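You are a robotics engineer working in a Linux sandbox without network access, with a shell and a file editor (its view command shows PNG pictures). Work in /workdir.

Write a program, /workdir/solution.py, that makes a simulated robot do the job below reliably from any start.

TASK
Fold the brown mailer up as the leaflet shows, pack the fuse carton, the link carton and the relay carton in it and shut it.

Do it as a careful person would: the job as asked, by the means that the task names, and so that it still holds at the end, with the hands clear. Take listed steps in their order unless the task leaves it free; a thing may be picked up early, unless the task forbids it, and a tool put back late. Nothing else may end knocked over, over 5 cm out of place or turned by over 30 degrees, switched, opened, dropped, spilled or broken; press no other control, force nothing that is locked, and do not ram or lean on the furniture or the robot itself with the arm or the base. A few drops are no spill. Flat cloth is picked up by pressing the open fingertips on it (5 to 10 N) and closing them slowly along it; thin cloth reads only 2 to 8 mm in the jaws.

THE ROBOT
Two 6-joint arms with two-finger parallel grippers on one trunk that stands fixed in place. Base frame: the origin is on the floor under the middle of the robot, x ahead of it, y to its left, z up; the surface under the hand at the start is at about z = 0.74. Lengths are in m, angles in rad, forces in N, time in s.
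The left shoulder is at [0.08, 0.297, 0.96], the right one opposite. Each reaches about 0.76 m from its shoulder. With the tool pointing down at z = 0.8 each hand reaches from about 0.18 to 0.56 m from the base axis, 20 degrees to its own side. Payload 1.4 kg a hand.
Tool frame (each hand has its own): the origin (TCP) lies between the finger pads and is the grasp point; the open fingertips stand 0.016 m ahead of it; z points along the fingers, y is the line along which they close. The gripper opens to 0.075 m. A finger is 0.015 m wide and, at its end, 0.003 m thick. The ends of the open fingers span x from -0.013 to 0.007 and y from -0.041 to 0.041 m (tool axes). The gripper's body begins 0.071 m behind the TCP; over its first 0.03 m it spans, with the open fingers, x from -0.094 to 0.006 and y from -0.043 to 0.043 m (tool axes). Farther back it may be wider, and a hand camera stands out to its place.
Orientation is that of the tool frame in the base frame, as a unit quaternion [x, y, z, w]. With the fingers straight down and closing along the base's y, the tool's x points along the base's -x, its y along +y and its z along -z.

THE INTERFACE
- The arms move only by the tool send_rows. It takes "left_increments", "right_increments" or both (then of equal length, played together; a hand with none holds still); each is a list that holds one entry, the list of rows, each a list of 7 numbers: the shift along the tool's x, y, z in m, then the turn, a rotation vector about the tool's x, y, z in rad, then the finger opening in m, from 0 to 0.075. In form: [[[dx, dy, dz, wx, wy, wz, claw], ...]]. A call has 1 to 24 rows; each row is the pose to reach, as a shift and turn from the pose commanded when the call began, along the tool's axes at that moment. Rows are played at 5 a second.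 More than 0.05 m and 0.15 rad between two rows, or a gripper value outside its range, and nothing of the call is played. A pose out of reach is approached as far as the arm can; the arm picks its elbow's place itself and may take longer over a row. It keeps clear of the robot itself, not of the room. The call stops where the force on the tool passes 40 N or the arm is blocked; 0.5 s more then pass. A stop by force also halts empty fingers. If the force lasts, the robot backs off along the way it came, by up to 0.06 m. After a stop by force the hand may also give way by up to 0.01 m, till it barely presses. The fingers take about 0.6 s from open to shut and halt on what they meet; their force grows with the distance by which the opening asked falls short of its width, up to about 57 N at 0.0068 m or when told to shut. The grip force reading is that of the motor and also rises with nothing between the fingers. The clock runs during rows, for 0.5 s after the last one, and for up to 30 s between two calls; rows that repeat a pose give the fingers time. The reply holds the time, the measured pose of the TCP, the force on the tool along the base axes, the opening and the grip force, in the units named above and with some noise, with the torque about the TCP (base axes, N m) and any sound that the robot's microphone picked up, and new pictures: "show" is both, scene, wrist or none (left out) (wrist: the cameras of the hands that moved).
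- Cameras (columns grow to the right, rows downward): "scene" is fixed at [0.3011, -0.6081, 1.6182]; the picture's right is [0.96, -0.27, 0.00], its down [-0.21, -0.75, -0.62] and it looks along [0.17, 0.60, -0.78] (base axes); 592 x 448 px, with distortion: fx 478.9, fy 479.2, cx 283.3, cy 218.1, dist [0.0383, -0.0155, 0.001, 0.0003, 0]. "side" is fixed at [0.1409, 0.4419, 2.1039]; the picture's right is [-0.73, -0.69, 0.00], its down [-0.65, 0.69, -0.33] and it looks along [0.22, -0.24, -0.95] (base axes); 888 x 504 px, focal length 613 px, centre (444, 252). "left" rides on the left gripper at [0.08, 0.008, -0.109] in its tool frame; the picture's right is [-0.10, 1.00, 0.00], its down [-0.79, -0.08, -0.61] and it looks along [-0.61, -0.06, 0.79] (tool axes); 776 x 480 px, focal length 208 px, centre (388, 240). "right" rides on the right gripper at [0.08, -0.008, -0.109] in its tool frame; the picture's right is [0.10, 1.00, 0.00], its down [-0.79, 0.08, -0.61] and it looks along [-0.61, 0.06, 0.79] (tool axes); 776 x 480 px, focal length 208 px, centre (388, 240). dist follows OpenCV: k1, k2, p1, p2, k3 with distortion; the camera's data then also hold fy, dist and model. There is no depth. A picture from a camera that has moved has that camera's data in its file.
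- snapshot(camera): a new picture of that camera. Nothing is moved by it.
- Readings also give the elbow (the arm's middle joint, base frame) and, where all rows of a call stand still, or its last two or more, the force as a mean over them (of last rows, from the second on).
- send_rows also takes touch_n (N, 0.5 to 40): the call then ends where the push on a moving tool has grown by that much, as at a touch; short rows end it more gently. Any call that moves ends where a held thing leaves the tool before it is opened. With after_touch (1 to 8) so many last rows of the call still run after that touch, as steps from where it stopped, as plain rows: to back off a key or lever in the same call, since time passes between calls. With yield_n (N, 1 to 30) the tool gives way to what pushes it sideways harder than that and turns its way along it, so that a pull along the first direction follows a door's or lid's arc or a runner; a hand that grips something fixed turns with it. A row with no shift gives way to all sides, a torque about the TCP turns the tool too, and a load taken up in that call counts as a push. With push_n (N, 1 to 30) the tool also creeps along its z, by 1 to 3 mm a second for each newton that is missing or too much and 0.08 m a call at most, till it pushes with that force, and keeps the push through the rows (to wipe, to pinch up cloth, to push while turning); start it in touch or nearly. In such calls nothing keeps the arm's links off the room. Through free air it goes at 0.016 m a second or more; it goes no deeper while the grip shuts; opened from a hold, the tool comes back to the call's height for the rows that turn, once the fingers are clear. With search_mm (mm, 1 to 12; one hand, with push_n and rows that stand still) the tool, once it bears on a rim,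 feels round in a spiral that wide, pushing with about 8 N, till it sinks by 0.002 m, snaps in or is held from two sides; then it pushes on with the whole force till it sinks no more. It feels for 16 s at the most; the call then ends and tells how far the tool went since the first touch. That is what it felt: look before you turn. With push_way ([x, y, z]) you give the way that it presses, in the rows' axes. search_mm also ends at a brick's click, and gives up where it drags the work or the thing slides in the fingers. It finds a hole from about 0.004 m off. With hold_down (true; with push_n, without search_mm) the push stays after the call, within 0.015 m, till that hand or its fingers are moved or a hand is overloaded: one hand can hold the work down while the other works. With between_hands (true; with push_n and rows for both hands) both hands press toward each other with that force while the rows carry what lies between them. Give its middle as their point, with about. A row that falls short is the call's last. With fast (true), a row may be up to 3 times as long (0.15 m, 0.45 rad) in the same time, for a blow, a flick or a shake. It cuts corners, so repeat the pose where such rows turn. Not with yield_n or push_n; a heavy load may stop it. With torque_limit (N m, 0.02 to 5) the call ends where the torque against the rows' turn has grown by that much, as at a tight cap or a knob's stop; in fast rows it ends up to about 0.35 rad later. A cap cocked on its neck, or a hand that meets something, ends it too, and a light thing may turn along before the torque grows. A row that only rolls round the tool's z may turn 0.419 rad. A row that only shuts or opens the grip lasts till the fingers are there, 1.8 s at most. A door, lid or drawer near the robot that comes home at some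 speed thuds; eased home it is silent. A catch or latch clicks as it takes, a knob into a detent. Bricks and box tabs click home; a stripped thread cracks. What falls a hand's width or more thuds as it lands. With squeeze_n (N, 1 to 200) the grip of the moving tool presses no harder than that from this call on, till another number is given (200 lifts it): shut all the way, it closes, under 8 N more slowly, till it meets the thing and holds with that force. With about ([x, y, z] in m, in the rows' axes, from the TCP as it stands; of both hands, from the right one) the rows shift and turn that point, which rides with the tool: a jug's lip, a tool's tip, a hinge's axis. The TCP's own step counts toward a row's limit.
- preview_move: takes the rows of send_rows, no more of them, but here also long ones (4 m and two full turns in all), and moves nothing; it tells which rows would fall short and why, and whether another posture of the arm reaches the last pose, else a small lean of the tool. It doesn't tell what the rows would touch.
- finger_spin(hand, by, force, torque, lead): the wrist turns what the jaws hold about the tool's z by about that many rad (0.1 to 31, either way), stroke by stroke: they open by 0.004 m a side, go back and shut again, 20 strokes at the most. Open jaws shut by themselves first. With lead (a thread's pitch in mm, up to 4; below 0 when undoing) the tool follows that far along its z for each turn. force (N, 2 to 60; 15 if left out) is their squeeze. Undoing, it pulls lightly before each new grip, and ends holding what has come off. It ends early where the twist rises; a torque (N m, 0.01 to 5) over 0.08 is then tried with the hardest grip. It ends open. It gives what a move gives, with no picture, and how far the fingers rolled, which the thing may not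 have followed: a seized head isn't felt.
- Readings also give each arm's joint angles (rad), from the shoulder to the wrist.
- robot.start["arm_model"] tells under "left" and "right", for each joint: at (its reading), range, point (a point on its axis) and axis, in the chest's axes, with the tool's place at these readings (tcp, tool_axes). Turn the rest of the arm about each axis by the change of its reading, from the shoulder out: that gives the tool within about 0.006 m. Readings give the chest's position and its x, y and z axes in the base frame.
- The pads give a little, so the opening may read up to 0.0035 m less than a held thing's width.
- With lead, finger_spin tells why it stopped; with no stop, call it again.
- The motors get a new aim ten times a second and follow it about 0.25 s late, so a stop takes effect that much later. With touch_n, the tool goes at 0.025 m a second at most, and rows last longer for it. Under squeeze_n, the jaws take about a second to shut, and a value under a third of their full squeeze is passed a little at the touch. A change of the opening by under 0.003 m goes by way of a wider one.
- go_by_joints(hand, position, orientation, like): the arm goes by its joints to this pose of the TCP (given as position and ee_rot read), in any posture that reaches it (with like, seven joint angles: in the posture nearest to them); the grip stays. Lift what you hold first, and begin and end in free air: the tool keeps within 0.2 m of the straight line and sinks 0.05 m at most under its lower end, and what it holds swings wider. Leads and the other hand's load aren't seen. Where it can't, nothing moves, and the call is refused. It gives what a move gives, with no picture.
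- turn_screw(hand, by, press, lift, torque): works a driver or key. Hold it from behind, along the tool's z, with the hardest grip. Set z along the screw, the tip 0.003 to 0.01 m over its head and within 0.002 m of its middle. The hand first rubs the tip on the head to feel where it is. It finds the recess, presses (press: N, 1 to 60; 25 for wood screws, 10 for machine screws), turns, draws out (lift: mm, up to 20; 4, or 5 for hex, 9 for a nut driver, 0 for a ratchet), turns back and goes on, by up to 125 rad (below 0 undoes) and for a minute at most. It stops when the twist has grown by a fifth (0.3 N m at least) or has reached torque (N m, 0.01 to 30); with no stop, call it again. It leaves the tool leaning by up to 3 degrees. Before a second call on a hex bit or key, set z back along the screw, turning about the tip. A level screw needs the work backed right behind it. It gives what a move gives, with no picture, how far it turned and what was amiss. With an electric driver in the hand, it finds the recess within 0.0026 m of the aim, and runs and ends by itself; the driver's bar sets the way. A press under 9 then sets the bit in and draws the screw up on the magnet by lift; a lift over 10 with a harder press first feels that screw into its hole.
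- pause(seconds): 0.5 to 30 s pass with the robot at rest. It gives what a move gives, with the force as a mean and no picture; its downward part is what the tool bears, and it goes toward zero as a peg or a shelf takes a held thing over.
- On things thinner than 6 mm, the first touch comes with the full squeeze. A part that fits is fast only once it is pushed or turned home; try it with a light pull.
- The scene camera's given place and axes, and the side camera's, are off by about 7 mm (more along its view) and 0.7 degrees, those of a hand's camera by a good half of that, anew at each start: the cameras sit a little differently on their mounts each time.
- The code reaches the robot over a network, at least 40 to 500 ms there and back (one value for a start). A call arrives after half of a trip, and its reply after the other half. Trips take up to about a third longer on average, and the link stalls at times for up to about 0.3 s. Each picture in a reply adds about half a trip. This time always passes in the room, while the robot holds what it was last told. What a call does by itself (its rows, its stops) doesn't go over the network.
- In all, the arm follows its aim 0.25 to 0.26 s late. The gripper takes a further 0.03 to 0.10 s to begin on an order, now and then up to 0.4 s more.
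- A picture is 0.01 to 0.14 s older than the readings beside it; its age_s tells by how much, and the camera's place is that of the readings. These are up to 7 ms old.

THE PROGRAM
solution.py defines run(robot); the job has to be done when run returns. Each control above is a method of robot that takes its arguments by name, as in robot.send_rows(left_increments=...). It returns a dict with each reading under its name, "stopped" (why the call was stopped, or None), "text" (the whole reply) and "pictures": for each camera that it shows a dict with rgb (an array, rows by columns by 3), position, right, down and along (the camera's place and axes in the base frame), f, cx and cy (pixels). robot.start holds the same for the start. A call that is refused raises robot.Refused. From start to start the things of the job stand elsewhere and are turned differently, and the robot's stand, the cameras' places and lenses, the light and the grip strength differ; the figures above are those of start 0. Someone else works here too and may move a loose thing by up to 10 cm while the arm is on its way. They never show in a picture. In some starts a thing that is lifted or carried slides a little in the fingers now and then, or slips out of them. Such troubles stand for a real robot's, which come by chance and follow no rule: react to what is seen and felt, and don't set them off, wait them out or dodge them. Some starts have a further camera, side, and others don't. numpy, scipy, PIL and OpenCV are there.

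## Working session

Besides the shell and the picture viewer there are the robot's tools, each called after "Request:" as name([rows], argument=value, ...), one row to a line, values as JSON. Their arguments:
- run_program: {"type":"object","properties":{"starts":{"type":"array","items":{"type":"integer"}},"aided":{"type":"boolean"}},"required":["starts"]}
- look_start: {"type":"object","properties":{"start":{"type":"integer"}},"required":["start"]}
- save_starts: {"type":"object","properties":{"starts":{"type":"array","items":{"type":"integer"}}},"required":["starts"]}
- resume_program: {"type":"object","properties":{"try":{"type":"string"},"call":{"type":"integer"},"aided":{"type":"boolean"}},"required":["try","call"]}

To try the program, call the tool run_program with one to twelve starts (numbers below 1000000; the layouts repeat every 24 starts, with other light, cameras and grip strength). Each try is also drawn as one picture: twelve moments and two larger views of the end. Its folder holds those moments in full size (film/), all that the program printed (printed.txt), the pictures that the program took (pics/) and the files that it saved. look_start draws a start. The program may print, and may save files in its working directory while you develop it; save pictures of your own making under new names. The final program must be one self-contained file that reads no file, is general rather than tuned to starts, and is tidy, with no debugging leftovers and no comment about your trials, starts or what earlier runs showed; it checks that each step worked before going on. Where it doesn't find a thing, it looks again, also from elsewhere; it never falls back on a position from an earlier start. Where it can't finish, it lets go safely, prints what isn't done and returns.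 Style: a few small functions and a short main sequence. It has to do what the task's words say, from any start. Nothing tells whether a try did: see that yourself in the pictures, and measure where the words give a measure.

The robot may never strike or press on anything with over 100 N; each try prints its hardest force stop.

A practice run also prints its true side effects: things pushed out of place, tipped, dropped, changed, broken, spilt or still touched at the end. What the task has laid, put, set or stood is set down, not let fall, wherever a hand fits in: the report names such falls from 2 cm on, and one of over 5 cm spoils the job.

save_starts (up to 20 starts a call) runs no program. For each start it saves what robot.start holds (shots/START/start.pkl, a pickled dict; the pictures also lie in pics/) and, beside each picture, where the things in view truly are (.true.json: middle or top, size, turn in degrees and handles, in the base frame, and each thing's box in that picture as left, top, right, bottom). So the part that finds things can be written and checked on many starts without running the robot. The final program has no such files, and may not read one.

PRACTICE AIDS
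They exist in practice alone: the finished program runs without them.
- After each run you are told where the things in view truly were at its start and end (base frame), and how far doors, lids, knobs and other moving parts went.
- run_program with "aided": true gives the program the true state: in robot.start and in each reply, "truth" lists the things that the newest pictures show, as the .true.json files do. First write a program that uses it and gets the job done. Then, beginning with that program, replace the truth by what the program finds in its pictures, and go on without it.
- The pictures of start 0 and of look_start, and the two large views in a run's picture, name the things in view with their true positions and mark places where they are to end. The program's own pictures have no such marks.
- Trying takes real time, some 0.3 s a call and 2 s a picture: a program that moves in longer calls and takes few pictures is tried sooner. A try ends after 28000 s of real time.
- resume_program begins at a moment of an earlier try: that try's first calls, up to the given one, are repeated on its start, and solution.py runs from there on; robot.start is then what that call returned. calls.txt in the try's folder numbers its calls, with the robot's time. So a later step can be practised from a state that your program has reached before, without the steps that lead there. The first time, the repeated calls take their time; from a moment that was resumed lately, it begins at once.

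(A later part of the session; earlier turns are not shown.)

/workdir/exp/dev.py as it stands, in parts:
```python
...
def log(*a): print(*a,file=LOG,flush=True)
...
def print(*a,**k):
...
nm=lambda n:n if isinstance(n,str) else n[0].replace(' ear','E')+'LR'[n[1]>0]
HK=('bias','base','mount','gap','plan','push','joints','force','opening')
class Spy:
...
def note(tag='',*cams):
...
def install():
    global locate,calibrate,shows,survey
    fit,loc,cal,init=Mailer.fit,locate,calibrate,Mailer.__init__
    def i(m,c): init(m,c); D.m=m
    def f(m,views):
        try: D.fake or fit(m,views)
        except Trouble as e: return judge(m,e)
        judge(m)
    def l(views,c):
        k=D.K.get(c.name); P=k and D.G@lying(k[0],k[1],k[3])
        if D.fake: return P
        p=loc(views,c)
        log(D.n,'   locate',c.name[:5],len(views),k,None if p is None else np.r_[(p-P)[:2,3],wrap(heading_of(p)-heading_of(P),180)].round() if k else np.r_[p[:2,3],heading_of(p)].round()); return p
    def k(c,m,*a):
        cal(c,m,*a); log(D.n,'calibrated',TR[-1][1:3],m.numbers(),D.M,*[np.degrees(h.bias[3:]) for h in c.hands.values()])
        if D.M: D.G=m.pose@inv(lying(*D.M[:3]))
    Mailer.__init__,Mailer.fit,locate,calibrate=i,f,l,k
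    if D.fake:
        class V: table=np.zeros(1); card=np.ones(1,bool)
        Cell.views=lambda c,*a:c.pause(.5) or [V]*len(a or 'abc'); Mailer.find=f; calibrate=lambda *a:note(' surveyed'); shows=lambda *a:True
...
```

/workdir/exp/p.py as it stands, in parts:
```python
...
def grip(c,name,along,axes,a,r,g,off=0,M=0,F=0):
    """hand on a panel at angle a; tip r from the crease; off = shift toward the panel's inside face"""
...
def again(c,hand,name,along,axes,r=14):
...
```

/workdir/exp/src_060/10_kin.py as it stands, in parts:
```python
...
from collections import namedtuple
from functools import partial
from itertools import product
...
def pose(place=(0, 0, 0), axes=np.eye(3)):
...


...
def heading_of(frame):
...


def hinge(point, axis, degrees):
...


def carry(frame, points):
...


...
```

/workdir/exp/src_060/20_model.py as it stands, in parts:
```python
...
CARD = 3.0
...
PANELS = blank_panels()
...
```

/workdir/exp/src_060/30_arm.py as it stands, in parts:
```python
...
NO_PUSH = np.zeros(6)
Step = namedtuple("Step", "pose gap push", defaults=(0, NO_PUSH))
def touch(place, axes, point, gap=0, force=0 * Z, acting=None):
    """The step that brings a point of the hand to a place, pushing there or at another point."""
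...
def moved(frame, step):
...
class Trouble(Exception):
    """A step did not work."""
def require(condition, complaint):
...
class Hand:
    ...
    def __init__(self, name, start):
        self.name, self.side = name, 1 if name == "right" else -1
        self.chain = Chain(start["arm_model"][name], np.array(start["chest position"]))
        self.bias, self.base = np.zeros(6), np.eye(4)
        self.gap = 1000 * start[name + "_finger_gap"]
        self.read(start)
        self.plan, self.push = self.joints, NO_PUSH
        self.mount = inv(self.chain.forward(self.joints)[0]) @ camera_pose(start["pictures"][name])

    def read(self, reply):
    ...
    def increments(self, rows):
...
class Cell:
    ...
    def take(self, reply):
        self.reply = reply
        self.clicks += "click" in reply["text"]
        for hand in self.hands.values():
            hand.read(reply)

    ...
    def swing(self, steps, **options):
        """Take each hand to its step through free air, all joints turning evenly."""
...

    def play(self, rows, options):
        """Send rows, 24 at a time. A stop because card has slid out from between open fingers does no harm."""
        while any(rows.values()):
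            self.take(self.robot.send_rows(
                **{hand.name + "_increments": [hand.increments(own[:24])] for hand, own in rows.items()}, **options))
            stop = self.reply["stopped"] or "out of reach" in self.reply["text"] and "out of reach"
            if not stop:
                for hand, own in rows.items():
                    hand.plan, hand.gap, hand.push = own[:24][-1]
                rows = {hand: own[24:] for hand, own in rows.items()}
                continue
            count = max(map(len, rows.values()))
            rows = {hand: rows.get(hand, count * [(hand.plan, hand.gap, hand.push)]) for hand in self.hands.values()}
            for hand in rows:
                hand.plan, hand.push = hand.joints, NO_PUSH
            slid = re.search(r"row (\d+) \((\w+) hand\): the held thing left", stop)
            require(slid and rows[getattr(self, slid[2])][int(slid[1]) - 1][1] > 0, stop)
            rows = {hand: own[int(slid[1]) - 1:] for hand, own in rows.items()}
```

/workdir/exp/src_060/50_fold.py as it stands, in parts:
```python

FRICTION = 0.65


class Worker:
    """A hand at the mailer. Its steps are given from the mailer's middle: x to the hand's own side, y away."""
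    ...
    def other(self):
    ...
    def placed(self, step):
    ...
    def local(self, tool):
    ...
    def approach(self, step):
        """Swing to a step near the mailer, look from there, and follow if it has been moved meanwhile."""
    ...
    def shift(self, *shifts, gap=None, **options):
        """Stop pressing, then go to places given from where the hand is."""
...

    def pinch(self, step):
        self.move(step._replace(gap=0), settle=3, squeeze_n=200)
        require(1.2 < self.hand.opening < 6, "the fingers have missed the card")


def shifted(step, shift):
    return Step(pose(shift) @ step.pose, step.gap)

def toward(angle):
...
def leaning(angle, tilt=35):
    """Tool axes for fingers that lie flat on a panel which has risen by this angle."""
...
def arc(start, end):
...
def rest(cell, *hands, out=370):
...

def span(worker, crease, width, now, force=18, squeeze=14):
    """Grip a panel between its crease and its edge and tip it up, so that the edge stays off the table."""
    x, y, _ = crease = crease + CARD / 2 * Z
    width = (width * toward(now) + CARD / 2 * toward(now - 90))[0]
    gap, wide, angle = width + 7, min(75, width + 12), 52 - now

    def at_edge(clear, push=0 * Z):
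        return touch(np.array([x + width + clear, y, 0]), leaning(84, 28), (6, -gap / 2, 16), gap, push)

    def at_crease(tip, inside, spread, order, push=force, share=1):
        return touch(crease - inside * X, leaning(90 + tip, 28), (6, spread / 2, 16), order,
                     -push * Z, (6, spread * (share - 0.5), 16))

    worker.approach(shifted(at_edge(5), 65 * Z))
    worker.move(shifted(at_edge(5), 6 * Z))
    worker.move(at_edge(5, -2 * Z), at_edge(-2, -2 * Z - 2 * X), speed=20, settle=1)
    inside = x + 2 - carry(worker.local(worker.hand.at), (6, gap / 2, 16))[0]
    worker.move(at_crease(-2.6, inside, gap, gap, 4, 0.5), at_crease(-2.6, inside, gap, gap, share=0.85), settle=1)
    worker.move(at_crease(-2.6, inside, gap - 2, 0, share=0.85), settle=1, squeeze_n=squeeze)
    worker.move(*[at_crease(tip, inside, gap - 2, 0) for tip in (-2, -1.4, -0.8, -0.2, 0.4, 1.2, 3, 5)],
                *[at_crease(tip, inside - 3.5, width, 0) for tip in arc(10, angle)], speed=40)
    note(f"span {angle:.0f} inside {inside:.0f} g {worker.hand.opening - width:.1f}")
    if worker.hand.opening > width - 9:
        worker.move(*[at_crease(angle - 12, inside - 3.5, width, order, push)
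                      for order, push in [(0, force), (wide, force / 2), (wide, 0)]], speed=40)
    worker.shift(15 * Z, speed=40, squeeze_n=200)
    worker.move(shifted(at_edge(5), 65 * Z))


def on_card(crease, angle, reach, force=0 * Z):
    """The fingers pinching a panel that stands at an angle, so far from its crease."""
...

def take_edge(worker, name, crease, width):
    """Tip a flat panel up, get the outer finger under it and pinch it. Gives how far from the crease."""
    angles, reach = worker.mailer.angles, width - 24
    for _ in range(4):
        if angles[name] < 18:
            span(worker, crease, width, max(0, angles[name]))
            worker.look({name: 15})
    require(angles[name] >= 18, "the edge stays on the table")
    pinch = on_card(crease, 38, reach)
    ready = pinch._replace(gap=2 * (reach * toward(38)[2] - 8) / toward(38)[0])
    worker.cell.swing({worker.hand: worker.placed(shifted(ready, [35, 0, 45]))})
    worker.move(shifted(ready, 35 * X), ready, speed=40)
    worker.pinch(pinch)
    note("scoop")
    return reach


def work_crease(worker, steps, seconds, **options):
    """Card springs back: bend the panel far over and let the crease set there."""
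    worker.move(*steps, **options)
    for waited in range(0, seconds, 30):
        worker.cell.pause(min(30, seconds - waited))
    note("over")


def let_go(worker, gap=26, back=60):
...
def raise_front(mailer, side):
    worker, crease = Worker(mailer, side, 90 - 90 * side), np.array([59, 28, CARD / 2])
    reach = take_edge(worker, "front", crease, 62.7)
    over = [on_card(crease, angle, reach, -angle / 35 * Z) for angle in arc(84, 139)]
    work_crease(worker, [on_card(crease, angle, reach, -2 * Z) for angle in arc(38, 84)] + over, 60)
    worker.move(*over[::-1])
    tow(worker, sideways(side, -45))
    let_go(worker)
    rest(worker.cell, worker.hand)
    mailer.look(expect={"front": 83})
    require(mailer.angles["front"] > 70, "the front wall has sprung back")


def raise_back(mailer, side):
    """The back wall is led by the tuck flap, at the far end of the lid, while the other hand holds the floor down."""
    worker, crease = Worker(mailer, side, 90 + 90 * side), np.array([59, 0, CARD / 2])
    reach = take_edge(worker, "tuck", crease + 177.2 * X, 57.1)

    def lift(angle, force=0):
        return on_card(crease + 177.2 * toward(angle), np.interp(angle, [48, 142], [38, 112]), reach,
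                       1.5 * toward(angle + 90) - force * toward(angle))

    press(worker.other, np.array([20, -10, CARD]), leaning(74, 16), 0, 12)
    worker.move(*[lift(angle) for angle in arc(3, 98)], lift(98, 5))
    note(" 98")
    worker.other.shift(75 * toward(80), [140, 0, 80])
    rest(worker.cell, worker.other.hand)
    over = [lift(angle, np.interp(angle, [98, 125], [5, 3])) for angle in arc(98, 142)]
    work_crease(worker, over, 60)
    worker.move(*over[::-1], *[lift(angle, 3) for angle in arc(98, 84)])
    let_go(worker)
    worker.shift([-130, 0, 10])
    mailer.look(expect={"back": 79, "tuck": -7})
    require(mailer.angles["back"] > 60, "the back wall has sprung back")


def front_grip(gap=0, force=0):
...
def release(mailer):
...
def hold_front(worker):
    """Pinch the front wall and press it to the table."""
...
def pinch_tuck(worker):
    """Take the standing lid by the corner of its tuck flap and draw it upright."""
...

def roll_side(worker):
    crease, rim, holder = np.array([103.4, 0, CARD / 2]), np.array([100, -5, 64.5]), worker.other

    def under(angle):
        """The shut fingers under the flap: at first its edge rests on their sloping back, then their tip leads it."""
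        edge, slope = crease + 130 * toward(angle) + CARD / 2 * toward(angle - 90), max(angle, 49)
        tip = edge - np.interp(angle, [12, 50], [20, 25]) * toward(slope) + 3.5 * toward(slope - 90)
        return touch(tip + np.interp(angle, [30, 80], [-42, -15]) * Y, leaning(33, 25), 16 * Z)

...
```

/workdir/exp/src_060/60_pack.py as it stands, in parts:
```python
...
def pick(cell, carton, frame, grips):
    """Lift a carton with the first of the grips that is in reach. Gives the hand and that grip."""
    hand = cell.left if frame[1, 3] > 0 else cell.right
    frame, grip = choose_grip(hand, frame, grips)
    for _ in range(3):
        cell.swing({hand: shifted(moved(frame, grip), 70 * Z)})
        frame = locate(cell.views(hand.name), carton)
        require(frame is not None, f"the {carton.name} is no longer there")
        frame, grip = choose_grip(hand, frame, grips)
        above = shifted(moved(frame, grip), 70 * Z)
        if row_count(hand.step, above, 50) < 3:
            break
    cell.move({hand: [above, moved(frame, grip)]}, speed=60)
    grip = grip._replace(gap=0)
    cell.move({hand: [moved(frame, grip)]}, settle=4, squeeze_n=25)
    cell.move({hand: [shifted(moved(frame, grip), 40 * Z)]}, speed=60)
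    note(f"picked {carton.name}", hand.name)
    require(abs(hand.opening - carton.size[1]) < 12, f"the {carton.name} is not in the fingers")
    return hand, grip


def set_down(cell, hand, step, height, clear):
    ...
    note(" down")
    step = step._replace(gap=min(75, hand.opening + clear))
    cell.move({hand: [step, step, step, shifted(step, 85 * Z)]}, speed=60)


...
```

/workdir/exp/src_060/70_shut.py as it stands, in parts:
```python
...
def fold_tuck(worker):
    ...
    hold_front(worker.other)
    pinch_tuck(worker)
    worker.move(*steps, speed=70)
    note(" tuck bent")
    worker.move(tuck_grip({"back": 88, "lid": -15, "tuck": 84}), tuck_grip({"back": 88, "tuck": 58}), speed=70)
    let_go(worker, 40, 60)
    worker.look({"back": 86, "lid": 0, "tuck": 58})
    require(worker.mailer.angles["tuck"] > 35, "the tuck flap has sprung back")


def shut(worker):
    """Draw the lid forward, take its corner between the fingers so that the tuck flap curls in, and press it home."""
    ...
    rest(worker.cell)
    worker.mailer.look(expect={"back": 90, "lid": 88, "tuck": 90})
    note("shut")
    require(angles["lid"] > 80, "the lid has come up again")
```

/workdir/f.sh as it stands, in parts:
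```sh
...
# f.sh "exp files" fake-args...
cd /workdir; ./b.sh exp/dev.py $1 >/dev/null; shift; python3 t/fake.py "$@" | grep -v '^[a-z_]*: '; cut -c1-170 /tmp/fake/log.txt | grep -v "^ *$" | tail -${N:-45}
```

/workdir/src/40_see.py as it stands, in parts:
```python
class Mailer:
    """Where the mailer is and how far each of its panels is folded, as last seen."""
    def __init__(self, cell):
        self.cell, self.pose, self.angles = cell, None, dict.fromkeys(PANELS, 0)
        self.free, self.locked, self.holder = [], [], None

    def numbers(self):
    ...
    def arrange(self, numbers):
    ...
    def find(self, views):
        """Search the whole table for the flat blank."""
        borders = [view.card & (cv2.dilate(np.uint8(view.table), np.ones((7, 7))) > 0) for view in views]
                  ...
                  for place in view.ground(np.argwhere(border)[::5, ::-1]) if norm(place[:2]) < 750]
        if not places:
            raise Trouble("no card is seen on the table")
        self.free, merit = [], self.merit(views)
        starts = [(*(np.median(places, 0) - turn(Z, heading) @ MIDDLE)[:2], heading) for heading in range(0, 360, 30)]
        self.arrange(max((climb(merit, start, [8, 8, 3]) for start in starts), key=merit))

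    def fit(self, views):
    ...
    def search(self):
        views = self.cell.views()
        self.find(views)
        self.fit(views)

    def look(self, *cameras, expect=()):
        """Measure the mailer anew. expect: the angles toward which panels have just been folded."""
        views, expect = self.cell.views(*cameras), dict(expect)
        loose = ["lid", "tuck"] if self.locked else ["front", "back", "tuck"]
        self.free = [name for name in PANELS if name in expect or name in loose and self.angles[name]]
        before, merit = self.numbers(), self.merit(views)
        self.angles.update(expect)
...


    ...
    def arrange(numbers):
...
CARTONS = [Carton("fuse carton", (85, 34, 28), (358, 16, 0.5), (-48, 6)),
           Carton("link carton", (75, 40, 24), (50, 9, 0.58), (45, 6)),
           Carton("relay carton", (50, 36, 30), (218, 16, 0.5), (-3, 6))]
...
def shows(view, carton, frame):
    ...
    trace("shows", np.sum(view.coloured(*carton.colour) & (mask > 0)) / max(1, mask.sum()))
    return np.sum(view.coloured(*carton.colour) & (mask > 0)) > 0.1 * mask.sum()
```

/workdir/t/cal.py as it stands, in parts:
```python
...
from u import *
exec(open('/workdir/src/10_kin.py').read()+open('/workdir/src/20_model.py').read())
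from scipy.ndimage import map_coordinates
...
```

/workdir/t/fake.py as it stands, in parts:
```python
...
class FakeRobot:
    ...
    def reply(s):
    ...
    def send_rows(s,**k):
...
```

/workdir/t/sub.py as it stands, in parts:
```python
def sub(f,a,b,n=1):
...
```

```bash
cd /workdir; for s in 0 1 2 3 4 5 6 7 8 9 10 11; do echo == $s; cut -c1-130 runs/061_start$s/log.txt; done
```

```text
== 0
wall 2179.176577091217 2 vm
57 calibrated (3411, np.float64(0.31)) [ 401.4  110.4 -115.5] (402, 108, -116, 0) [ 3.   0.6 -0.9] [-4.9  1.7  1.3]
wall 2280.8943672180176
62    locate fuse  3 (311, 349, 754, 74, 0) [ 4. -2.  3.]
62    locate link  3 (508, -333, 752, 77, 0) [-2.  2. -1.]
62    locate relay 3 (404, 368, 755, -100, 0) [ 3. -0.  0.]
END 62 72s real 109s (402, 108, -116, 0) {'fuse carton': (311, 349, 754, 74, 0), 'link carton': (508, -333, 752, 77, 0), 'relay ca
== 1
wall 2220.463145971298 2 vm
57 calibrated (3711, np.float64(0.3)) [408.9  47.8 -85.1] (408, 50, -85, 0) [-3.5 -0.1 -1.9] [ 0.5 -0.6 -2.6]
wall 2325.412673473358
62    locate fuse  3 (682, 345, 754, 134, 0) [ 4. -3.  3.]
62    locate link  3 (565, -184, 752, 76, 0) [ 3.  4. -2.]
62    locate relay 3 (396, 428, 755, -178, 0) [-1. -3. -5.]
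END 62 77s real 112s (408, 50, -85, 0) {'fuse carton': (682, 345, 754, 134, 0), 'link carton': (565, -184, 752, 76, 0), 'relay car
== 2
wall 2179.8355417251587 2 vm
57 calibrated (2994, np.float64(0.35)) [ 465.3 -163.9   35.9] (465, -159, 36, 0) [-1.9  1.2  0.1] [ 0.9 -0.6  2.6]
wall 2289.143968820572
62    locate fuse  3 (461, 355, 754, 167, 0) [-0.  0.  1.]
62    locate link  3 (507, -381, 752, 100, 0) [ 2.  2. -1.]
62    locate relay 3 (352, 233, 755, 105, 0) [ 1. -0.  0.]
END 62 82s real 117s (465, -159, 36, 0) {'fuse carton': (461, 355, 754, 167, 0), 'link carton': (507, -381, 752, 100, 0), 'relay c
== 3
wall 2218.0148458480835 2 vm
57 calibrated (3262, np.float64(0.33)) [ 526.3 -142.4   86.3] (526, -142, 86, 0) [-1.8 -0.7 -0.5] [-0.9  2.1 -0.4]
wall 2326.4416604042053
62    locate fuse  3 (387, 174, 754, 133, 0) [ 6. -5. -0.]
62    locate link  3 (449, -539, 752, -143, 0) [-2. -1. -4.]
62    locate relay 3 (591, 246, 755, 27, 0) [3. 2. 1.]
END 62 87s real 116s (526, -142, 86, 0) {'fuse carton': (387, 174, 754, 133, 0), 'link carton': (449, -539, 752, -143, 0), 'relay 
== 4
wall 2218.454161167145 2 vm
57 calibrated (3797, np.float64(0.33)) [523.  -53.  144.4] (526, -55, 145, 0) [-1.3 -2.5 -2.8] [ 1.9 -2.1 -1.2]
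wall 2338.74006152153
62    locate fuse  3 (503, 199, 754, -69, 0) [-1. -1. -0.]
62    locate link  3 (604, -403, 752, 178, 0) [ 4.  2. -1.]
62    locate relay 3 (351, 305, 755, -78, 0) [-1. -5.  1.]
END 62 103s real 129s (526, -55, 145, 0) {'fuse carton': (503, 199, 754, -69, 0), 'link carton': (604, -403, 752, 178, 0), 'relay 
== 5
wall 2145.9330632686615 2 vm
57 calibrated (3492, np.float64(0.26)) [521.7  49.4  74.9] (525, 57, 75, 0) [-0.6 -2.7  4.4] [ 1.7  1.  -1.7]
wall 2247.7922298908234
62    locate fuse  3 (427, 364, 754, 167, 0) [ 3. -2. -1.]
62    locate link  3 (402, -235, 752, -168, 0) [-0.  5. -0.]
62    locate relay 3 (574, 366, 755, -50, 0) [ 1.  1. -2.]
END 62 75s real 110s (525, 57, 75, 0) {'fuse carton': (427, 364, 754, 167, 0), 'link carton': (402, -235, 752, -168, 0), 'relay ca
== 6
wall 2145.589043855667 2 vm
57 calibrated (3717, np.float64(0.28)) [ 485.9  104.1 -146.3] (479, 99, -147, 0) [-3.7 -1.5  2.7] [-0.8 -0.6  0.9]
wall 2265.447665452957
62    locate fuse  3 (374, 313, 754, -170, 0) [ 5. -1.  1.]
62    locate link  3 (296, -139, 752, 170, 0) [-1.  5.  3.]
62    locate relay 3 (620, 388, 755, -73, 0) [ 1. -2.  3.]
END 62 94s real 130s (479, 99, -147, 0) {'fuse carton': (374, 313, 754, -170, 0), 'link carton': (296, -139, 752, 170, 0), 'relay 
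== 7
wall 2219.972745656967 2 vm
57 calibrated (3647, np.float64(0.33)) [371.3 -49.8 -87. ] (374, -50, -87, 0) [ 1.2 -0.4  0.6] [3.3 0.2 0.3]
wall 2318.288469552994
62    locate fuse  3 (298, 295, 754, -63, 0) [-1. -1.  2.]
62    locate link  3 (342, -398, 752, 152, 0) [ 3.  2. -0.]
62    locate relay 3 (579, 190, 755, 87, 0) [-3. -1.  1.]
END 62 73s real 105s (374, -50, -87, 0) {'fuse carton': (298, 295, 754, -63, 0), 'link carton': (342, -398, 752, 152, 0), 'relay c
== 8
wall 2145.879937171936 2 vm
57 calibrated (3599, np.float64(0.33)) [ 416.4  -90.4 -111.5] (417, -91, -111, 0) [-1.3 -0.9 -0.2] [-1.4 -1.  -4. ]
wall 2255.8027884960175
62    locate fuse  3 (490, 317, 754, 81, 0) [-1. -2.  3.]
62    locate link  3 (429, -424, 752, 53, 0) [5. 0. 0.]
62    locate relay 3 (385, 239, 755, -139, 0) [-1. -1.  0.]
END 62 82s real 119s (417, -91, -111, 0) {'fuse carton': (490, 317, 754, 81, 0), 'link carton': (429, -424, 752, 53, 0), 'relay ca
== 9
wall 2180.175124168396 2 vm
57 calibrated (3353, np.float64(0.29)) [506.6  -0.4 155. ] (512, -4, 155, 0) [ 2.4  0.6 -1.5] [-0.5  1.1  1.2]
wall 2295.2647964954376
62    locate fuse  3 (562, 260, 754, -122, 0) [ 7. 14. -3.]
62    locate link  3 (574, -313, 752, 36, 0) [4. 1. 1.]
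62    locate relay 3 (390, 201, 755, 35, 0) [-2.  3.  1.]
END 62 88s real 123s (512, -4, 155, 0) {'fuse carton': (562, 260, 754, -122, 0), 'link carton': (574, -313, 752, 36, 0), 'relay ca
== 10
wall 2180.7682547569275 2 vm
57 calibrated (3445, np.float64(0.26)) [449.7 -82.5 -64.4] (446, -85, -64, 0) [-2.2  0.2  2.6] [-0.6 -0.7  3.3]
wall 2282.3478944301605
62    locate fuse  3 (380, 196, 754, 23, 0) [ 0. -4. -2.]
62    locate link  3 (479, -504, 752, -21, 0) [ 4. -1. -4.]
62    locate relay 3 (515, 193, 755, -168, 0) [-3.  2.  4.]
END 62 74s real 109s (446, -85, -64, 0) {'fuse carton': (380, 196, 754, 23, 0), 'link carton': (479, -504, 752, -21, 0), 'relay ca
== 11
wall 2145.5943048000336 2 vm
57 calibrated (3494, np.float64(0.26)) [472.7  14.5 170.6] (480, 16, 171, 0) [ 2.9  0.4 -1.2] [ 2.2  2.4 -2.6]
wall 2266.4519641399384
62    locate fuse  3 (378, 247, 754, 160, 0) [ 0. -2.  1.]
62    locate link  3 (460, -346, 752, -41, 0) [3. 2. 1.]
62    locate relay 3 (433, 361, 755, -155, 0) [-0. -1. -0.]
END 62 95s real 132s (480, 16, 171, 0) {'fuse carton': (378, 247, 754, 160, 0), 'link carton': (460, -346, 752, -41, 0), 'relay ca
```

```bash
cd /workdir; cat t/rec.py t/lib.py; python3 t/rec.py 050_start18 157 162 300; python3 t/rec.py 050_start22 150 158 300;  python3 t/rec.py 050_start22 165 173 300; python3 t/rec.py 050_start22 198 205 300; python3 t/rec.py 050_start22 213 220 300
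```

```text
import sys,pickle,glob,numpy as np
np.set_printoptions(precision=1,suppress=True,linewidth=200)
R=pickle.load(open(glob.glob(f'/workdir/runs/{sys.argv[1]}/rec.pkl')[0],'rb')); a,b=int(sys.argv[2]),int(sys.argv[3]); A0={}
nm=lambda n:n if isinstance(n,str) else n[0].replace(' ear','E')+'LR'[n[1]>0]
for e in R:
    ch={n:v for n,v in e['A'].items() if abs(v-A0.get(n,0))>.9}; A0.update(ch)
    if a<=e['n']<=b and e['call']!='snapshot':
        r=e['r']; print(e['n'],e['call'][:5],round(r['clock']),*[f"{h[0]}{np.round(1000*np.array(r[h+'_position'])).astype(int)} F{np.round(r[h+'_ft_force']).astype(int)} g{1000*r[h+'_finger_gap']:.1f}/{r[h+'_gripper_force']:.0f}" for h in('left','right') if h+'_position' in r],e['M'],' '.join(f'{nm(k)}={v:.0f}' for k,v in ch.items()))
        if len(sys.argv)>4 and e['n']==b: print(r['text'][:int(sys.argv[4])])
import sys,pickle,time,os; sys.path.insert(0,'/workdir/t')
from u import *
for _f in sorted(glob.glob('/workdir/src/*.py')): exec(compile(open(_f).read(),_f,'exec'))
np.set_printoptions(precision=1,suppress=True,linewidth=200)
TR=[]
def trace(*a): TR.append(a)
def note(*a): pass
def startof(s): return pickle.load(open(f'/workdir/shots/{s}/start.pkl','rb'))
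class Rb:
    def __init__(s,n): s.start=startof(n)
wrap=lambda a,p=360:(a+p/2)%p-p/2
158 send_ 246 l[383 142 758] F[1 0 3] g70.1/0 r[ 290 -364  961] F[1 0 0] g59.8/0 (367, 36, -172, 0) 
159 send_ 248 l[380 139 751] F[-4  3  5] g70.3/1 r[ 290 -364  961] F[1 0 0] g59.8/0 (367, 36, -172, 0) 
160 send_ 250 l[380 141 748] F[-5  4 24] g69.8/0 r[ 290 -364  961] F[ 0  0 -1] g59.8/0 (368, 36, -172, 0) 
161 send_ 251 l[382 139 750] F[-3  3  5] g62.0/2 r[ 290 -364  961] F[-1  0  0] g59.8/0 (368, 35, -172, 0) 
151 send_ 211 l[296 366 959] F[0 0 0] g59.7/0 r[ 392 -144  756] F[-2 -1  2] g70.0/0 (374, -40, -7, 0) 
152 send_ 213 l[296 366 959] F[ 0 -1  0] g59.7/0 r[ 391 -141  751] F[-3 -4  7] g70.4/1 (374, -40, -7, 0) 
153 send_ 214 l[296 366 959] F[-1  0  1] g59.7/0 r[ 389 -143  748] F[-4 -5 27] g69.5/0 (374, -40, -7, 0) 
154 send_ 215 l[296 366 959] F[0 0 0] g59.7/0 r[ 391 -142  748] F[-6 -2 26] g63.0/16 (374, -40, -7, 0) 
155 send_ 219 l[296 366 959] F[ 0 -1  1] g59.7/0 r[ 403 -109  781] F[ 3  4 10] g44.6/0 (374, -39, -7, 0) front=11
157 send_ 222 l[296 366 959] F[-1  0  0] g59.7/0 r[ 405 -112  802] F[-1  0 -1] g0.0/34 (372, -43, -8, 0) 
158 send_ 224 l[296 366 959] F[0 0 1] g59.7/0 r[ 392 -143  817] F[ 3  2 -1] g69.6/0 (372, -43, -8, 0) 
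clock: 223.9
left_position: [0.296, 0.3657, 0.9588]
left_ee_rot: [0.012, 1.0, 0.0, -0.018]
left_ft_force: [0.1, 0.5, 0.7]
left_moment: [-0.05, 0.04, 0.01]
left_finger_gap: 0.0597
left_gripper_force: 0.0
left_joint angles: [-0.222, 0.093, 0.0, 1.819, 1.264, 1.58, -0.248]
left_elbow: [0.1028, 0.3093, 
166 send_ 229 l[296 366 959] F[0 0 0] g59.7/0 r[ 392 -146  758] F[-1  0  0] g69.6/0 (372, -43, -8, 0) 
167 send_ 230 l[296 366 959] F[0 0 0] g59.7/0 r[ 389 -143  752] F[-3 -4  6] g69.2/1 (372, -43, -8, 0) 
168 send_ 232 l[296 366 959] F[-1  0  0] g59.7/0 r[ 388 -145  749] F[-6 -4 26] g69.2/0 (372, -43, -8, 0) 
169 send_ 233 l[296 366 959] F[0 0 0] g59.7/0 r[ 390 -144  749] F[-4 -2 23] g62.4/11 (372, -44, -8, 0) 
170 send_ 237 l[296 366 959] F[1 0 0] g59.7/0 r[ 398 -124  782] F[ 0 -1 17] g57.4/12 (373, -43, -8, 0) front=55
172 send_ 239 l[296 366 959] F[0 0 0] g59.7/0 r[ 397 -136  781] F[-1 -2  3] g73.1/0 (373, -43, -8, 0) front=23
173 send_ 240 l[296 366 959] F[ 0  0 -1] g59.7/0 r[ 398 -132  791] F[ 0  0 -1] g73.3/0 (373, -43, -8, 0) 
clock: 240.0
left_position: [0.296, 0.3657, 0.9588]
left_ee_rot: [0.012, 1.0, 0.0, -0.018]
left_ft_force: [-0.5, 0.5, -0.7]
left_moment: [-0.04, 0.01, 0.0]
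left_finger_gap: 0.0597
left_gripper_force: 0.1
left_joint angles: [-0.222, 0.093, 0.0, 1.819, 1.264, 1.58, -0.248]
left_elbow: [0.1028, 0.3093,
199 send_ 334 l[401 296 765] F[0 0 1] g64.6/0 r[ 292 -370  960] F[ 0  0 -1] g59.6/0 (392, 28, -3, 0) 
200 send_ 335 l[398 290 757] F[0 4 1] g64.7/1 r[ 292 -370  960] F[1 0 0] g59.6/0 (392, 28, -3, 0) 
201 send_ 337 l[397 290 753] F[-3  2 18] g64.7/0 r[ 292 -370  960] F[1 0 0] g59.6/0 (392, 28, -3, 0) 
202 send_ 338 l[396 290 753] F[-4  2 22] g63.3/12 r[ 292 -370  960] F[ 0 -1  0] g59.6/0 (392, 29, -3, 0) 
203 send_ 342 l[398 260 766] F[3 0 5] g32.8/0 r[ 292 -370  960] F[ 0 -1 -1] g59.6/0 (391, 27, -3, 0) tuck=16
205 send_ 344 l[402 263 790] F[ 1 -1 -2] g0.1/45 r[ 292 -370  960] F[ 0  1 -1] g59.6/0 (391, 27, -2, 0) 
clock: 344.4
left_position: [0.402, 0.263, 0.7898]
left_ee_rot: [0.139, 0.869, 0.425, 0.21]
left_ft_force: [1.3, -1.1, -2.3]
left_moment: [-0.04, 0.01, 0.01]
left_finger_gap: 0.0001
left_gripper_force: 44.7
left_joint angles: [0.513, 0.663, 0.0, 2.082, 0.237, 2.55, 0.11]
left_elbow: [0.2214, 0.2102,
214 send_ 352 l[400 294 765] F[-2  0  3] g62.5/0 r[ 292 -370  960] F[0 0 0] g59.6/0 (391, 27, -2, 0) 
215 send_ 354 l[397 288 757] F[0 3 4] g62.6/1 r[ 292 -370  960] F[ 1  0 -1] g59.6/0 (391, 27, -2, 0) 
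216 send_ 356 l[395 289 753] F[-4  2 25] g62.1/0 r[ 292 -370  960] F[0 0 0] g59.6/0 (391, 27, -2, 0) 
217 send_ 357 l[395 288 753] F[-2  4 20] g59.9/14 r[ 292 -370  960] F[ 0 -1 -1] g59.6/0 (391, 28, -2, 0) 
218 send_ 361 l[396 272 770] F[-2  2 15] g50.5/11 r[ 292 -370  961] F[0 0 0] g59.6/0 (391, 27, -2, 0) tuck=58
220 send_ 363 l[399 284 772] F[1 0 1] g67.2/0 r[ 292 -370  961] F[ 0 -1 -1] g59.6/0 (392, 25, -3, 0) tuck=26
clock: 362.6
left_position: [0.3989, 0.2836, 0.7725]
left_ee_rot: [0.087, 0.943, 0.233, 0.22]
left_ft_force: [1.1, 0.5, 0.9]
left_moment: [0.02, 0.03, 0.02]
left_finger_gap: 0.0672
left_gripper_force: 0.1
left_joint angles: [0.304, 0.478, 0.0, 2.276, 0.01, 2.117, 0.014]
left_elbow: [0.1961, 0.2573, 
```

```bash
cd /workdir && python3 - <<'E'
exec(open('t/sub.py').read())
import re
def between(f,a,b,new):
    s=open(f).read(); i=s.index(a); j=s.index(b,i) if b else len(s); open(f,'w').write(s[:i]+new+s[j:])
open('t/sub.py','a').write('''
def between(f,a,b,new):
    f='/workdir/'+f; s=open(f).read(); i=s.index(a); j=s.index(b,i) if b else len(s); open(f,'w').write(s[:i]+new+s[j:])
''')
# arm
f='src/30_arm.py'
sub(f,'self.clicks += "click" in reply["text"]','self.clicks += reply["text"].count("click")')
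sub(f,"        self.plan, self.push = self.joints, NO_PUSH\n        self.mount","        self.plan, self.push, self.berth = self.joints, NO_PUSH, None\n        self.mount")
between(f,'    def play(',None,'''    def play(self, rows, options, stops=0):
        """Send rows, 24 at a time."""
        while any(rows.values()):
            self.take(self.robot.send_rows(
                **{hand.name + "_increments": [hand.increments(own[:24])] for hand, own in rows.items()}, **options))
            if self.reply["stopped"] or "out of reach" in self.reply["text"]:
                return self.play(self.rows_left(rows, self.reply["stopped"] or "out of reach", stops), options, stops + 1)
            for hand, own in rows.items():
                hand.plan, hand.gap, hand.push = own[:24][-1]
            rows = {hand: own[24:] for hand, own in rows.items()}

    def rows_left(self, rows, stop, stops):
        """The rows to go on with after a stop. The only harmless one is for card that slid from between open fingers."""
        count = max(map(len, rows.values()))
        rows = {hand: rows.get(hand, count * [(hand.plan, hand.gap, hand.push)]) for hand in self.hands.values()}
        for hand in rows:
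            hand.plan, hand.push = hand.joints, NO_PUSH
        slid = re.search(r"row (\\d+) \\((\\w+) hand\\): the held thing left", stop)
        require(slid and stops < 6, stop)
        hand = getattr(self, slid[2])
        played = rows[hand][:int(slid[1])]
        require(played[-1][1] > 0, stop)
        nearest = np.argmin([norm(joints - hand.joints) for joints, *_ in played])
        return {hand: own[nearest:] for hand, own in rows.items()}
''')
# see
f='src/40_see.py'
sub(f,"self.free, self.locked, self.holder = [], [], None","self.loose, self.free, self.holder = [], [], None")
sub(f,'"""Search the whole table for the flat blank."""','"""Search the whole table."""')
sub(f,'''        if not places:
            raise Trouble("no card is seen on the table")
''','''        require(places, "no card is seen on the table")
''')
sub(f,"for start in starts), key=merit))\n","""for start in starts + [self.numbers()]), key=merit))
        for name in self.loose:
            self.free = [name]
            self.arrange(max([self.numbers()] + [[*self.numbers()[:3], angle] for angle in range(0, 91, 10)], key=merit))
""")
sub(f,'''        loose = ["lid", "tuck"] if self.locked else ["front", "back", "tuck"]
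        self.free = [name for name in PANELS if name in expect or name in loose and self.angles[name]]
''','''        self.free = [name for name in PANELS if name in expect or name in self.loose]
''')
sub(f,"        self.find(views)\n        self.fit(views)","        self.find(views)\n        self.free = list(self.loose)\n        self.fit(views)")
sub(f,"> 0.1 * mask.sum()","> 0.04 * mask.sum()")
# fold
f='src/50_fold.py'
sub(f,'''    def pinch(self, step):
        self.move(step._replace(gap=0), settle=3, squeeze_n=200)
        require(1.2 < self.hand.opening < 6, "the fingers have missed the card")
''','''    def pinch(self, step):
        self.move(step._replace(gap=0), settle=3, squeeze_n=200)
        self.check_pinch()

    def check_pinch(self):
        require(1.2 < self.hand.opening < 6, "the fingers do not hold the card")
''')
sub(f,"def span(worker, crease, width, now, force=18, squeeze=14):","def span(worker, crease, width, now):")
sub(f,"def at_crease(tip, inside, spread, order, push=force, share=1):","def at_crease(tip, inside, spread, order, push, share=1):")
between(f,"    worker.move(at_crease(-2.6, inside, gap, gap, 4, 0.5)","    note(f\"span",'''    worker.move(at_crease(-2.6, inside, gap, gap, 4, 0.5), at_crease(-2.6, inside, gap, gap, 13, 0.85), settle=2)
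    force = np.clip(13 + 22 - worker.hand.force[2], 7, 20)
    note(f" span press {force:.0f}")
    worker.move(at_crease(-2.6, inside, gap, gap, force, 0.85), settle=1)
    worker.move(at_crease(-2.6, inside, gap - 2, 0, force, 0.85), settle=1, squeeze_n=14)
    note(" span closed")
    worker.move(*[at_crease(tip, inside, gap - 2, 0, force) for tip in (-2, -1.4, -0.8, -0.2, 0.4, 1.2, 3, 5)],
                *[at_crease(tip, inside - 3.5, width, 0, force) for tip in arc(10, angle)], speed=40)
''')
between(f,"def take_edge(","def work_crease(",'''def take_edge(worker, name, crease, width):
    """Tip a flat panel up, get the outer finger under it and pinch it. Gives how far from the crease."""
    angles, reach = worker.mailer.angles, width - 24
    for _ in range(5):
        if angles[name] + angles["back"] < 18:
            span(worker, crease * [1, 1, 0] + CARD / 2 * Z, width, max(0, angles[name]))
            worker.look({name: angles[name] + 12})
    now = angles[name] + angles["back"]
    require(now >= 18, "the edge stays on the table")
    ready, way = on_card(crease, max(38, now - 12), reach), 35 * (X if now < 50 else toward(now))
    ready = ready._replace(gap=2 * (reach * toward(38)[2] - 8) / toward(38)[0])
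    worker.cell.swing({worker.hand: worker.placed(shifted(ready, way + 45 * Z))})
    worker.move(shifted(ready, way), ready, speed=40)
    worker.pinch(ready)
    note("scoop")
    return reach


''')
sub(f,'''    reach = take_edge(worker, "front", crease, 62.7)''','''    mailer.loose = ["front"]
    reach = take_edge(worker, "front", crease, 62.7)''')
sub(f,'''    reach = take_edge(worker, "tuck", crease + 177.2 * X, 57.1)
''','''    mailer.loose, now = ["front", "tuck"], max(0, mailer.angles["back"])
    reach = take_edge(worker, "tuck", crease + 177.2 * toward(now), 57.1)
    mailer.loose.append("back")
''')
sub(f,"for angle in arc(3, 98)]","for angle in arc(now + 3, 98)]")
between(f,"def roll_side(",None,'''def raise_side(worker):
    """Lift the mailer so that the fingers get under a side flap, set it down again and lead the flap up to the ears."""
    def under(angle):
        """At first the flap's edge rests on the sloping back of the shut fingers, then their tip leads it."""
        edge, slope = [103.4, 0, CARD / 2] + 130 * toward(angle) + CARD / 2 * toward(angle - 90), max(angle, 49)
        tip = edge - np.interp(angle, [12, 50], [20, 25]) * toward(slope) + 3.5 * toward(slope - 90)
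        return touch(tip + np.interp(angle, [30, 80], [-42, -15]) * Y, leaning(33, 25), 16 * Z)

    worker.approach(shifted(under(12), [40, 0, 50]))
    worker.other.move(front_grip(), moved(pose(32 * Z) @ hinge(np.array([25, 0, 40]), Y, 3), front_grip()))
    note("lifted")
    worker.move(shifted(under(12), 40 * X), under(12), speed=50)
    worker.other.move(front_grip(), front_grip(0, 14), speed=50)
    note("down")
    worker.move(*[under(angle) for angle in arc(12, 90)], speed=60)
    note(" under")
    worker.look({("outer", worker.side): 84})
    require(worker.mailer.angles["outer", worker.side] > 55, "the side flap has not come up")
    worker.move(*[astride_side(angle) for angle in arc(90, 180)], speed=50)


def astride_side(angle):
    """The inner finger on the inner wall as it points at an angle, the outer one behind the outer wall."""
    reach = np.interp(angle, [90, 125, 180, 195, 232, 248, 270], [43, 46, 40, 37, 47, 39, 34])
    lean, clear = [np.interp(angle, [90, 125, 180, 195, 270], values) for values in ([33, 37, 47, 54, 90], [22, 18, 4.5, 4.5, 4.5])]
    inner = RIM + reach * toward(angle) + 4.5 * toward(angle - 90)
    gap = np.clip((RIM[0] + clear - inner[0]) / toward(lean)[2], 1, 75)
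    return touch(inner, leaning(lean, 25), (0, gap / 2, 16), gap)


def seat_tabs(worker):
    """Stroke the inner wall down between the fingers so that its tabs enter their slots, then press them home."""
    high = astride_side(270)
    for _ in range(3):
        if not worker.cell.clicks:
            worker.move(high._replace(gap=16), speed=30, squeeze_n=200)
            worker.move(high._replace(gap=1), settle=3, squeeze_n=5)
            note(" light")
            worker.move(shifted(high, -18 * Z)._replace(gap=1), speed=20, settle=1)
            note(" slid")
    top = np.array([carry(worker.local(worker.hand.at), 16 * Z)[0] - 2, RIM[1], 67])
    steps = [touch(top, leaning(88, 25), (6, 0, 16), 0, -force * Z) for force in (0, 10, 17)]
    worker.move(high._replace(gap=18), shifted(steps[0], 8 * Z)._replace(gap=18), speed=50, squeeze_n=200)
    note(" off")
    worker.move(shifted(steps[0], 8 * Z), settle=1)
    worker.move(*steps[:2], speed=15, settle=1)
    note(" p10")
    worker.move(steps[2], settle=2)
    note("p17")
    worker.shift(30 * Z, [50, -20, 50], speed=60)


def roll_side(worker):
    """Roll a side flap over the ears. For the first one the other hand draws the back wall upright, so that its ear lies low."""
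    mailer, holder = worker.mailer, worker.other
    outer, rim, inner = [(name, worker.side) for name in ("outer", "rim", "inner")]
    hold_front(holder)
    if mailer.angles[inner]:
        worker.approach(shifted(astride_side(175), [55, 0, 70]))
        worker.move(shifted(astride_side(175), [55, 0, 18]), shifted(astride_side(175), 14 * Z), speed=50)
    else:
        raise_side(worker)
    worker.move(*[astride_side(angle) for angle in arc(180, 195)], speed=50)
    note("astride 195")
    mailer.angles.update({outer: 90, rim: 47, inner: 57})
    if not mailer.angles["inner", holder.side]:
        release(mailer)
        pinch_tuck(holder)
    for start, end in (195, 232), (232, 248), (248, 260), (260, 270):
        worker.move(*[astride_side(angle) for angle in arc(start, end)[1:]], speed=50)
        note(f" astride {end}")
    seat_tabs(worker)
    if not mailer.holder:
        let_go(holder, 40, 50)
    rest(worker.cell, *[hand for hand in worker.cell.hands.values() if hand is not mailer.holder])
    require(worker.cell.clicks, "the tabs have not clicked home")
    mailer.angles.update({rim: 90, inner: 90, "back": 86, "front": 87, "tuck": 2, ("front ear", worker.side): 90, ("back ear", worker.side): 90})
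    mailer.loose, worker.cell.clicks = ["lid"], 0
    mailer.look()
''')
sub(f,"FRICTION = 0.65\n","FRICTION = 0.65\nRIM = np.array([100, -5, 64.5])\n")
# pack
f='src/60_pack.py'
sub(f,"    grip = grip._replace(gap=0)\n    cell.move({hand: [moved(frame, grip)]}, settle=4, squeeze_n=25)\n    cell.move({hand: [shifted(moved(frame, grip), 40 * Z)]}, speed=60)",
"    grip = grip._replace(gap=0)\n    hand.berth = moved(frame, grip)\n    cell.move({hand: [hand.berth]}, settle=4, squeeze_n=25)\n    cell.move({hand: [shifted(hand.berth, 40 * Z)]}, speed=60)")
sub(f,"    step = step._replace(gap=min(75, hand.opening + clear))\n","    step, hand.berth = step._replace(gap=min(75, hand.opening + clear)), None\n")
# shut
f='src/70_shut.py'
sub(f,'''    note(" tuck bent")
''','''    note(" tuck bent")
    worker.check_pinch()
''')
sub(f,'''    worker.look({"back": 86, "lid": 0, "tuck": 58})
    require(worker.mailer.angles["tuck"] > 35, "the tuck flap has sprung back")
''','''    worker.mailer.angles.update(lid=-6, tuck=58)
''')
sub(f,'''    worker.mailer.look(expect={"back": 90, "lid": 88, "tuck": 90})''','''    worker.mailer.look(expect={"back": 90, "lid": 90, "tuck": 90})''')
sub(f,'angles["lid"] > 80','angles["lid"] > 72')
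open('src/90_main.py','w').write('''

def withdraw(cell, hand):
    """Put back a carton that the hand carries, let go of anything else, and back out of the work."""
    if hand.berth and hand.opening > 15:
        cell.move({hand: [shifted(hand.step, (hand.berth.pose[2, 3] + 79 - hand.step.pose[2, 3]) * Z)]})
        set_down(cell, hand, hand.berth, 79, 20)
    here, hand.berth = Step(hand.step.pose, min(75, hand.opening + 20)), None
    if here.pose[2, 3] < 940 or here.pose[0, 3] > 340:
        out = shifted(here, -60 * here.pose[:3, 2])
        for step in here, out, shifted(out, [0, -40 * hand.side, max(0, 870 - out.pose[2, 3])]):
            cell.move({hand: [step]}, speed=60, settle=1, squeeze_n=200)


def attempt(mailer, work, *arguments):
    """Do a piece of work; where it goes wrong, back off, look for the mailer and begin again."""
    cell = mailer.cell
    for number in range(4):
        try:
            if number and work is not survey:
                mailer.search()
            return work(*arguments)
        except (Trouble, cell.robot.Refused) as trouble:
            print(f"{work.__name__}: {trouble}")
        mailer.holder = None
        for hand, move in product(cell.hands.values(), (withdraw, rest)):
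            with suppress(Trouble, cell.robot.Refused):
                move(cell, hand)
    raise Trouble(f"{work.__name__} keeps going wrong")


def fold_up(mailer, do):
    do(survey, mailer)
    for carton in CARTONS:
        do(park, mailer.cell, carton)
    side = 1 if abs(heading_of(mailer.pose)) < 90 else -1
    first, second = Worker(mailer, side), Worker(mailer, -side)
    do(line_up, mailer, side)
    do(raise_front, mailer, side)
    do(raise_back, mailer, -side)
    do(face_robot, second)
    for worker, name in product((first, second), ("back ear", "front ear")):
        do(fold_ear, worker, name)
    for worker in second, first:
        do(roll_side, worker)


def fill(mailer, do):
    for carton in CARTONS:
        do(pack, mailer, carton)


def close(mailer, do):
    left, right = Worker(mailer, -1), Worker(mailer, 1)
    do(fold_wing, right)
    do(fold_wing, left)
    do(fold_tuck, left)
    do(shut, left)


def run(robot):
    mailer = Mailer(Cell(robot))
    stages = {"folding the mailer up": fold_up, "packing the cartons": fill, "shutting the mailer": close}
    for done, stage in enumerate(stages.values()):
        try:
            stage(mailer, partial(attempt, mailer))
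        except Trouble as trouble:
            print(f"Stopped, as {trouble}. Not done: {', '.join(list(stages)[done:])}.")
            return
    print("The mailer is folded, packed and shut.")
''')
sub('src/10_kin.py',"from functools","from contextlib import suppress\nfrom functools")
# harness
f='exp/dev.py'
sub(f,"HK=('bias',","HK=('berth','bias',")
sub(f,"    global locate,calibrate,shows,survey\n","    global locate,calibrate,shows,survey,attempt\n    att=attempt\n    def attempt(m,w,*a): log(D.n,'==',w.__name__,*[x if isinstance(x,(str,int)) else getattr(x,'side','') if isinstance(x,Worker) else getattr(x,'name','') for x in a],f'{D.clock:.0f}s'); return att(m,w,*a)\n")
E
cat > exp/e.py <<'E'
E
KS=.7 MU=.9 N=100 ./f.sh exp/f1.py 22 420 0 -90
```

```text
         
line 1294, in run
    try: go()
         
line 1301, in go
    m=fresh(front=83,back=72,tuck=-7,frontEL=90,frontER=90,backEL=86,backER=86); L,R=Worker(m,-1),Worker(m,1)
line 1288, in fresh
    m=Mailer(Cell(D)); m.pose=D.r.B; rest(m.cell); D.r.set({(k if k[-1] not in'LR' else (k[:-1].replace('E',' ear'),1 if k[-1]=='R' else -1)):v for k,v in A.items()}); m.look(expect={n:0 for n in PANELS if nm(n) in A}); return m
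                                                                                                                                                                        
line 496, in look
    self.arrange(before + way * max(np.linspace(0, 1, 7), key=lambda share: merit(before + share * way) + 150 * share))
                                
line 496, in <lambda>
    self.arrange(before + way * max(np.linspace(0, 1, 7), key=lambda share: merit(before + share * way) + 150 * share))
                                                                            
line 457, in overlap
    return sum(view.overlap(frames) for view in views)
line 457, in <genexpr>
    return sum(view.overlap(frames) for view in views)
               
AttributeError: type object 'V' has no attribute 'overlap'

END 2 3s real 0s (420, 0, -90, 0) {'fuse carton': (530, 385, 740, 0, 0), 'link carton': (530, -385, 740, 0, 0), 'relay carton': (470, 462, 740, 0, 0)} front=83 back=64 li
```

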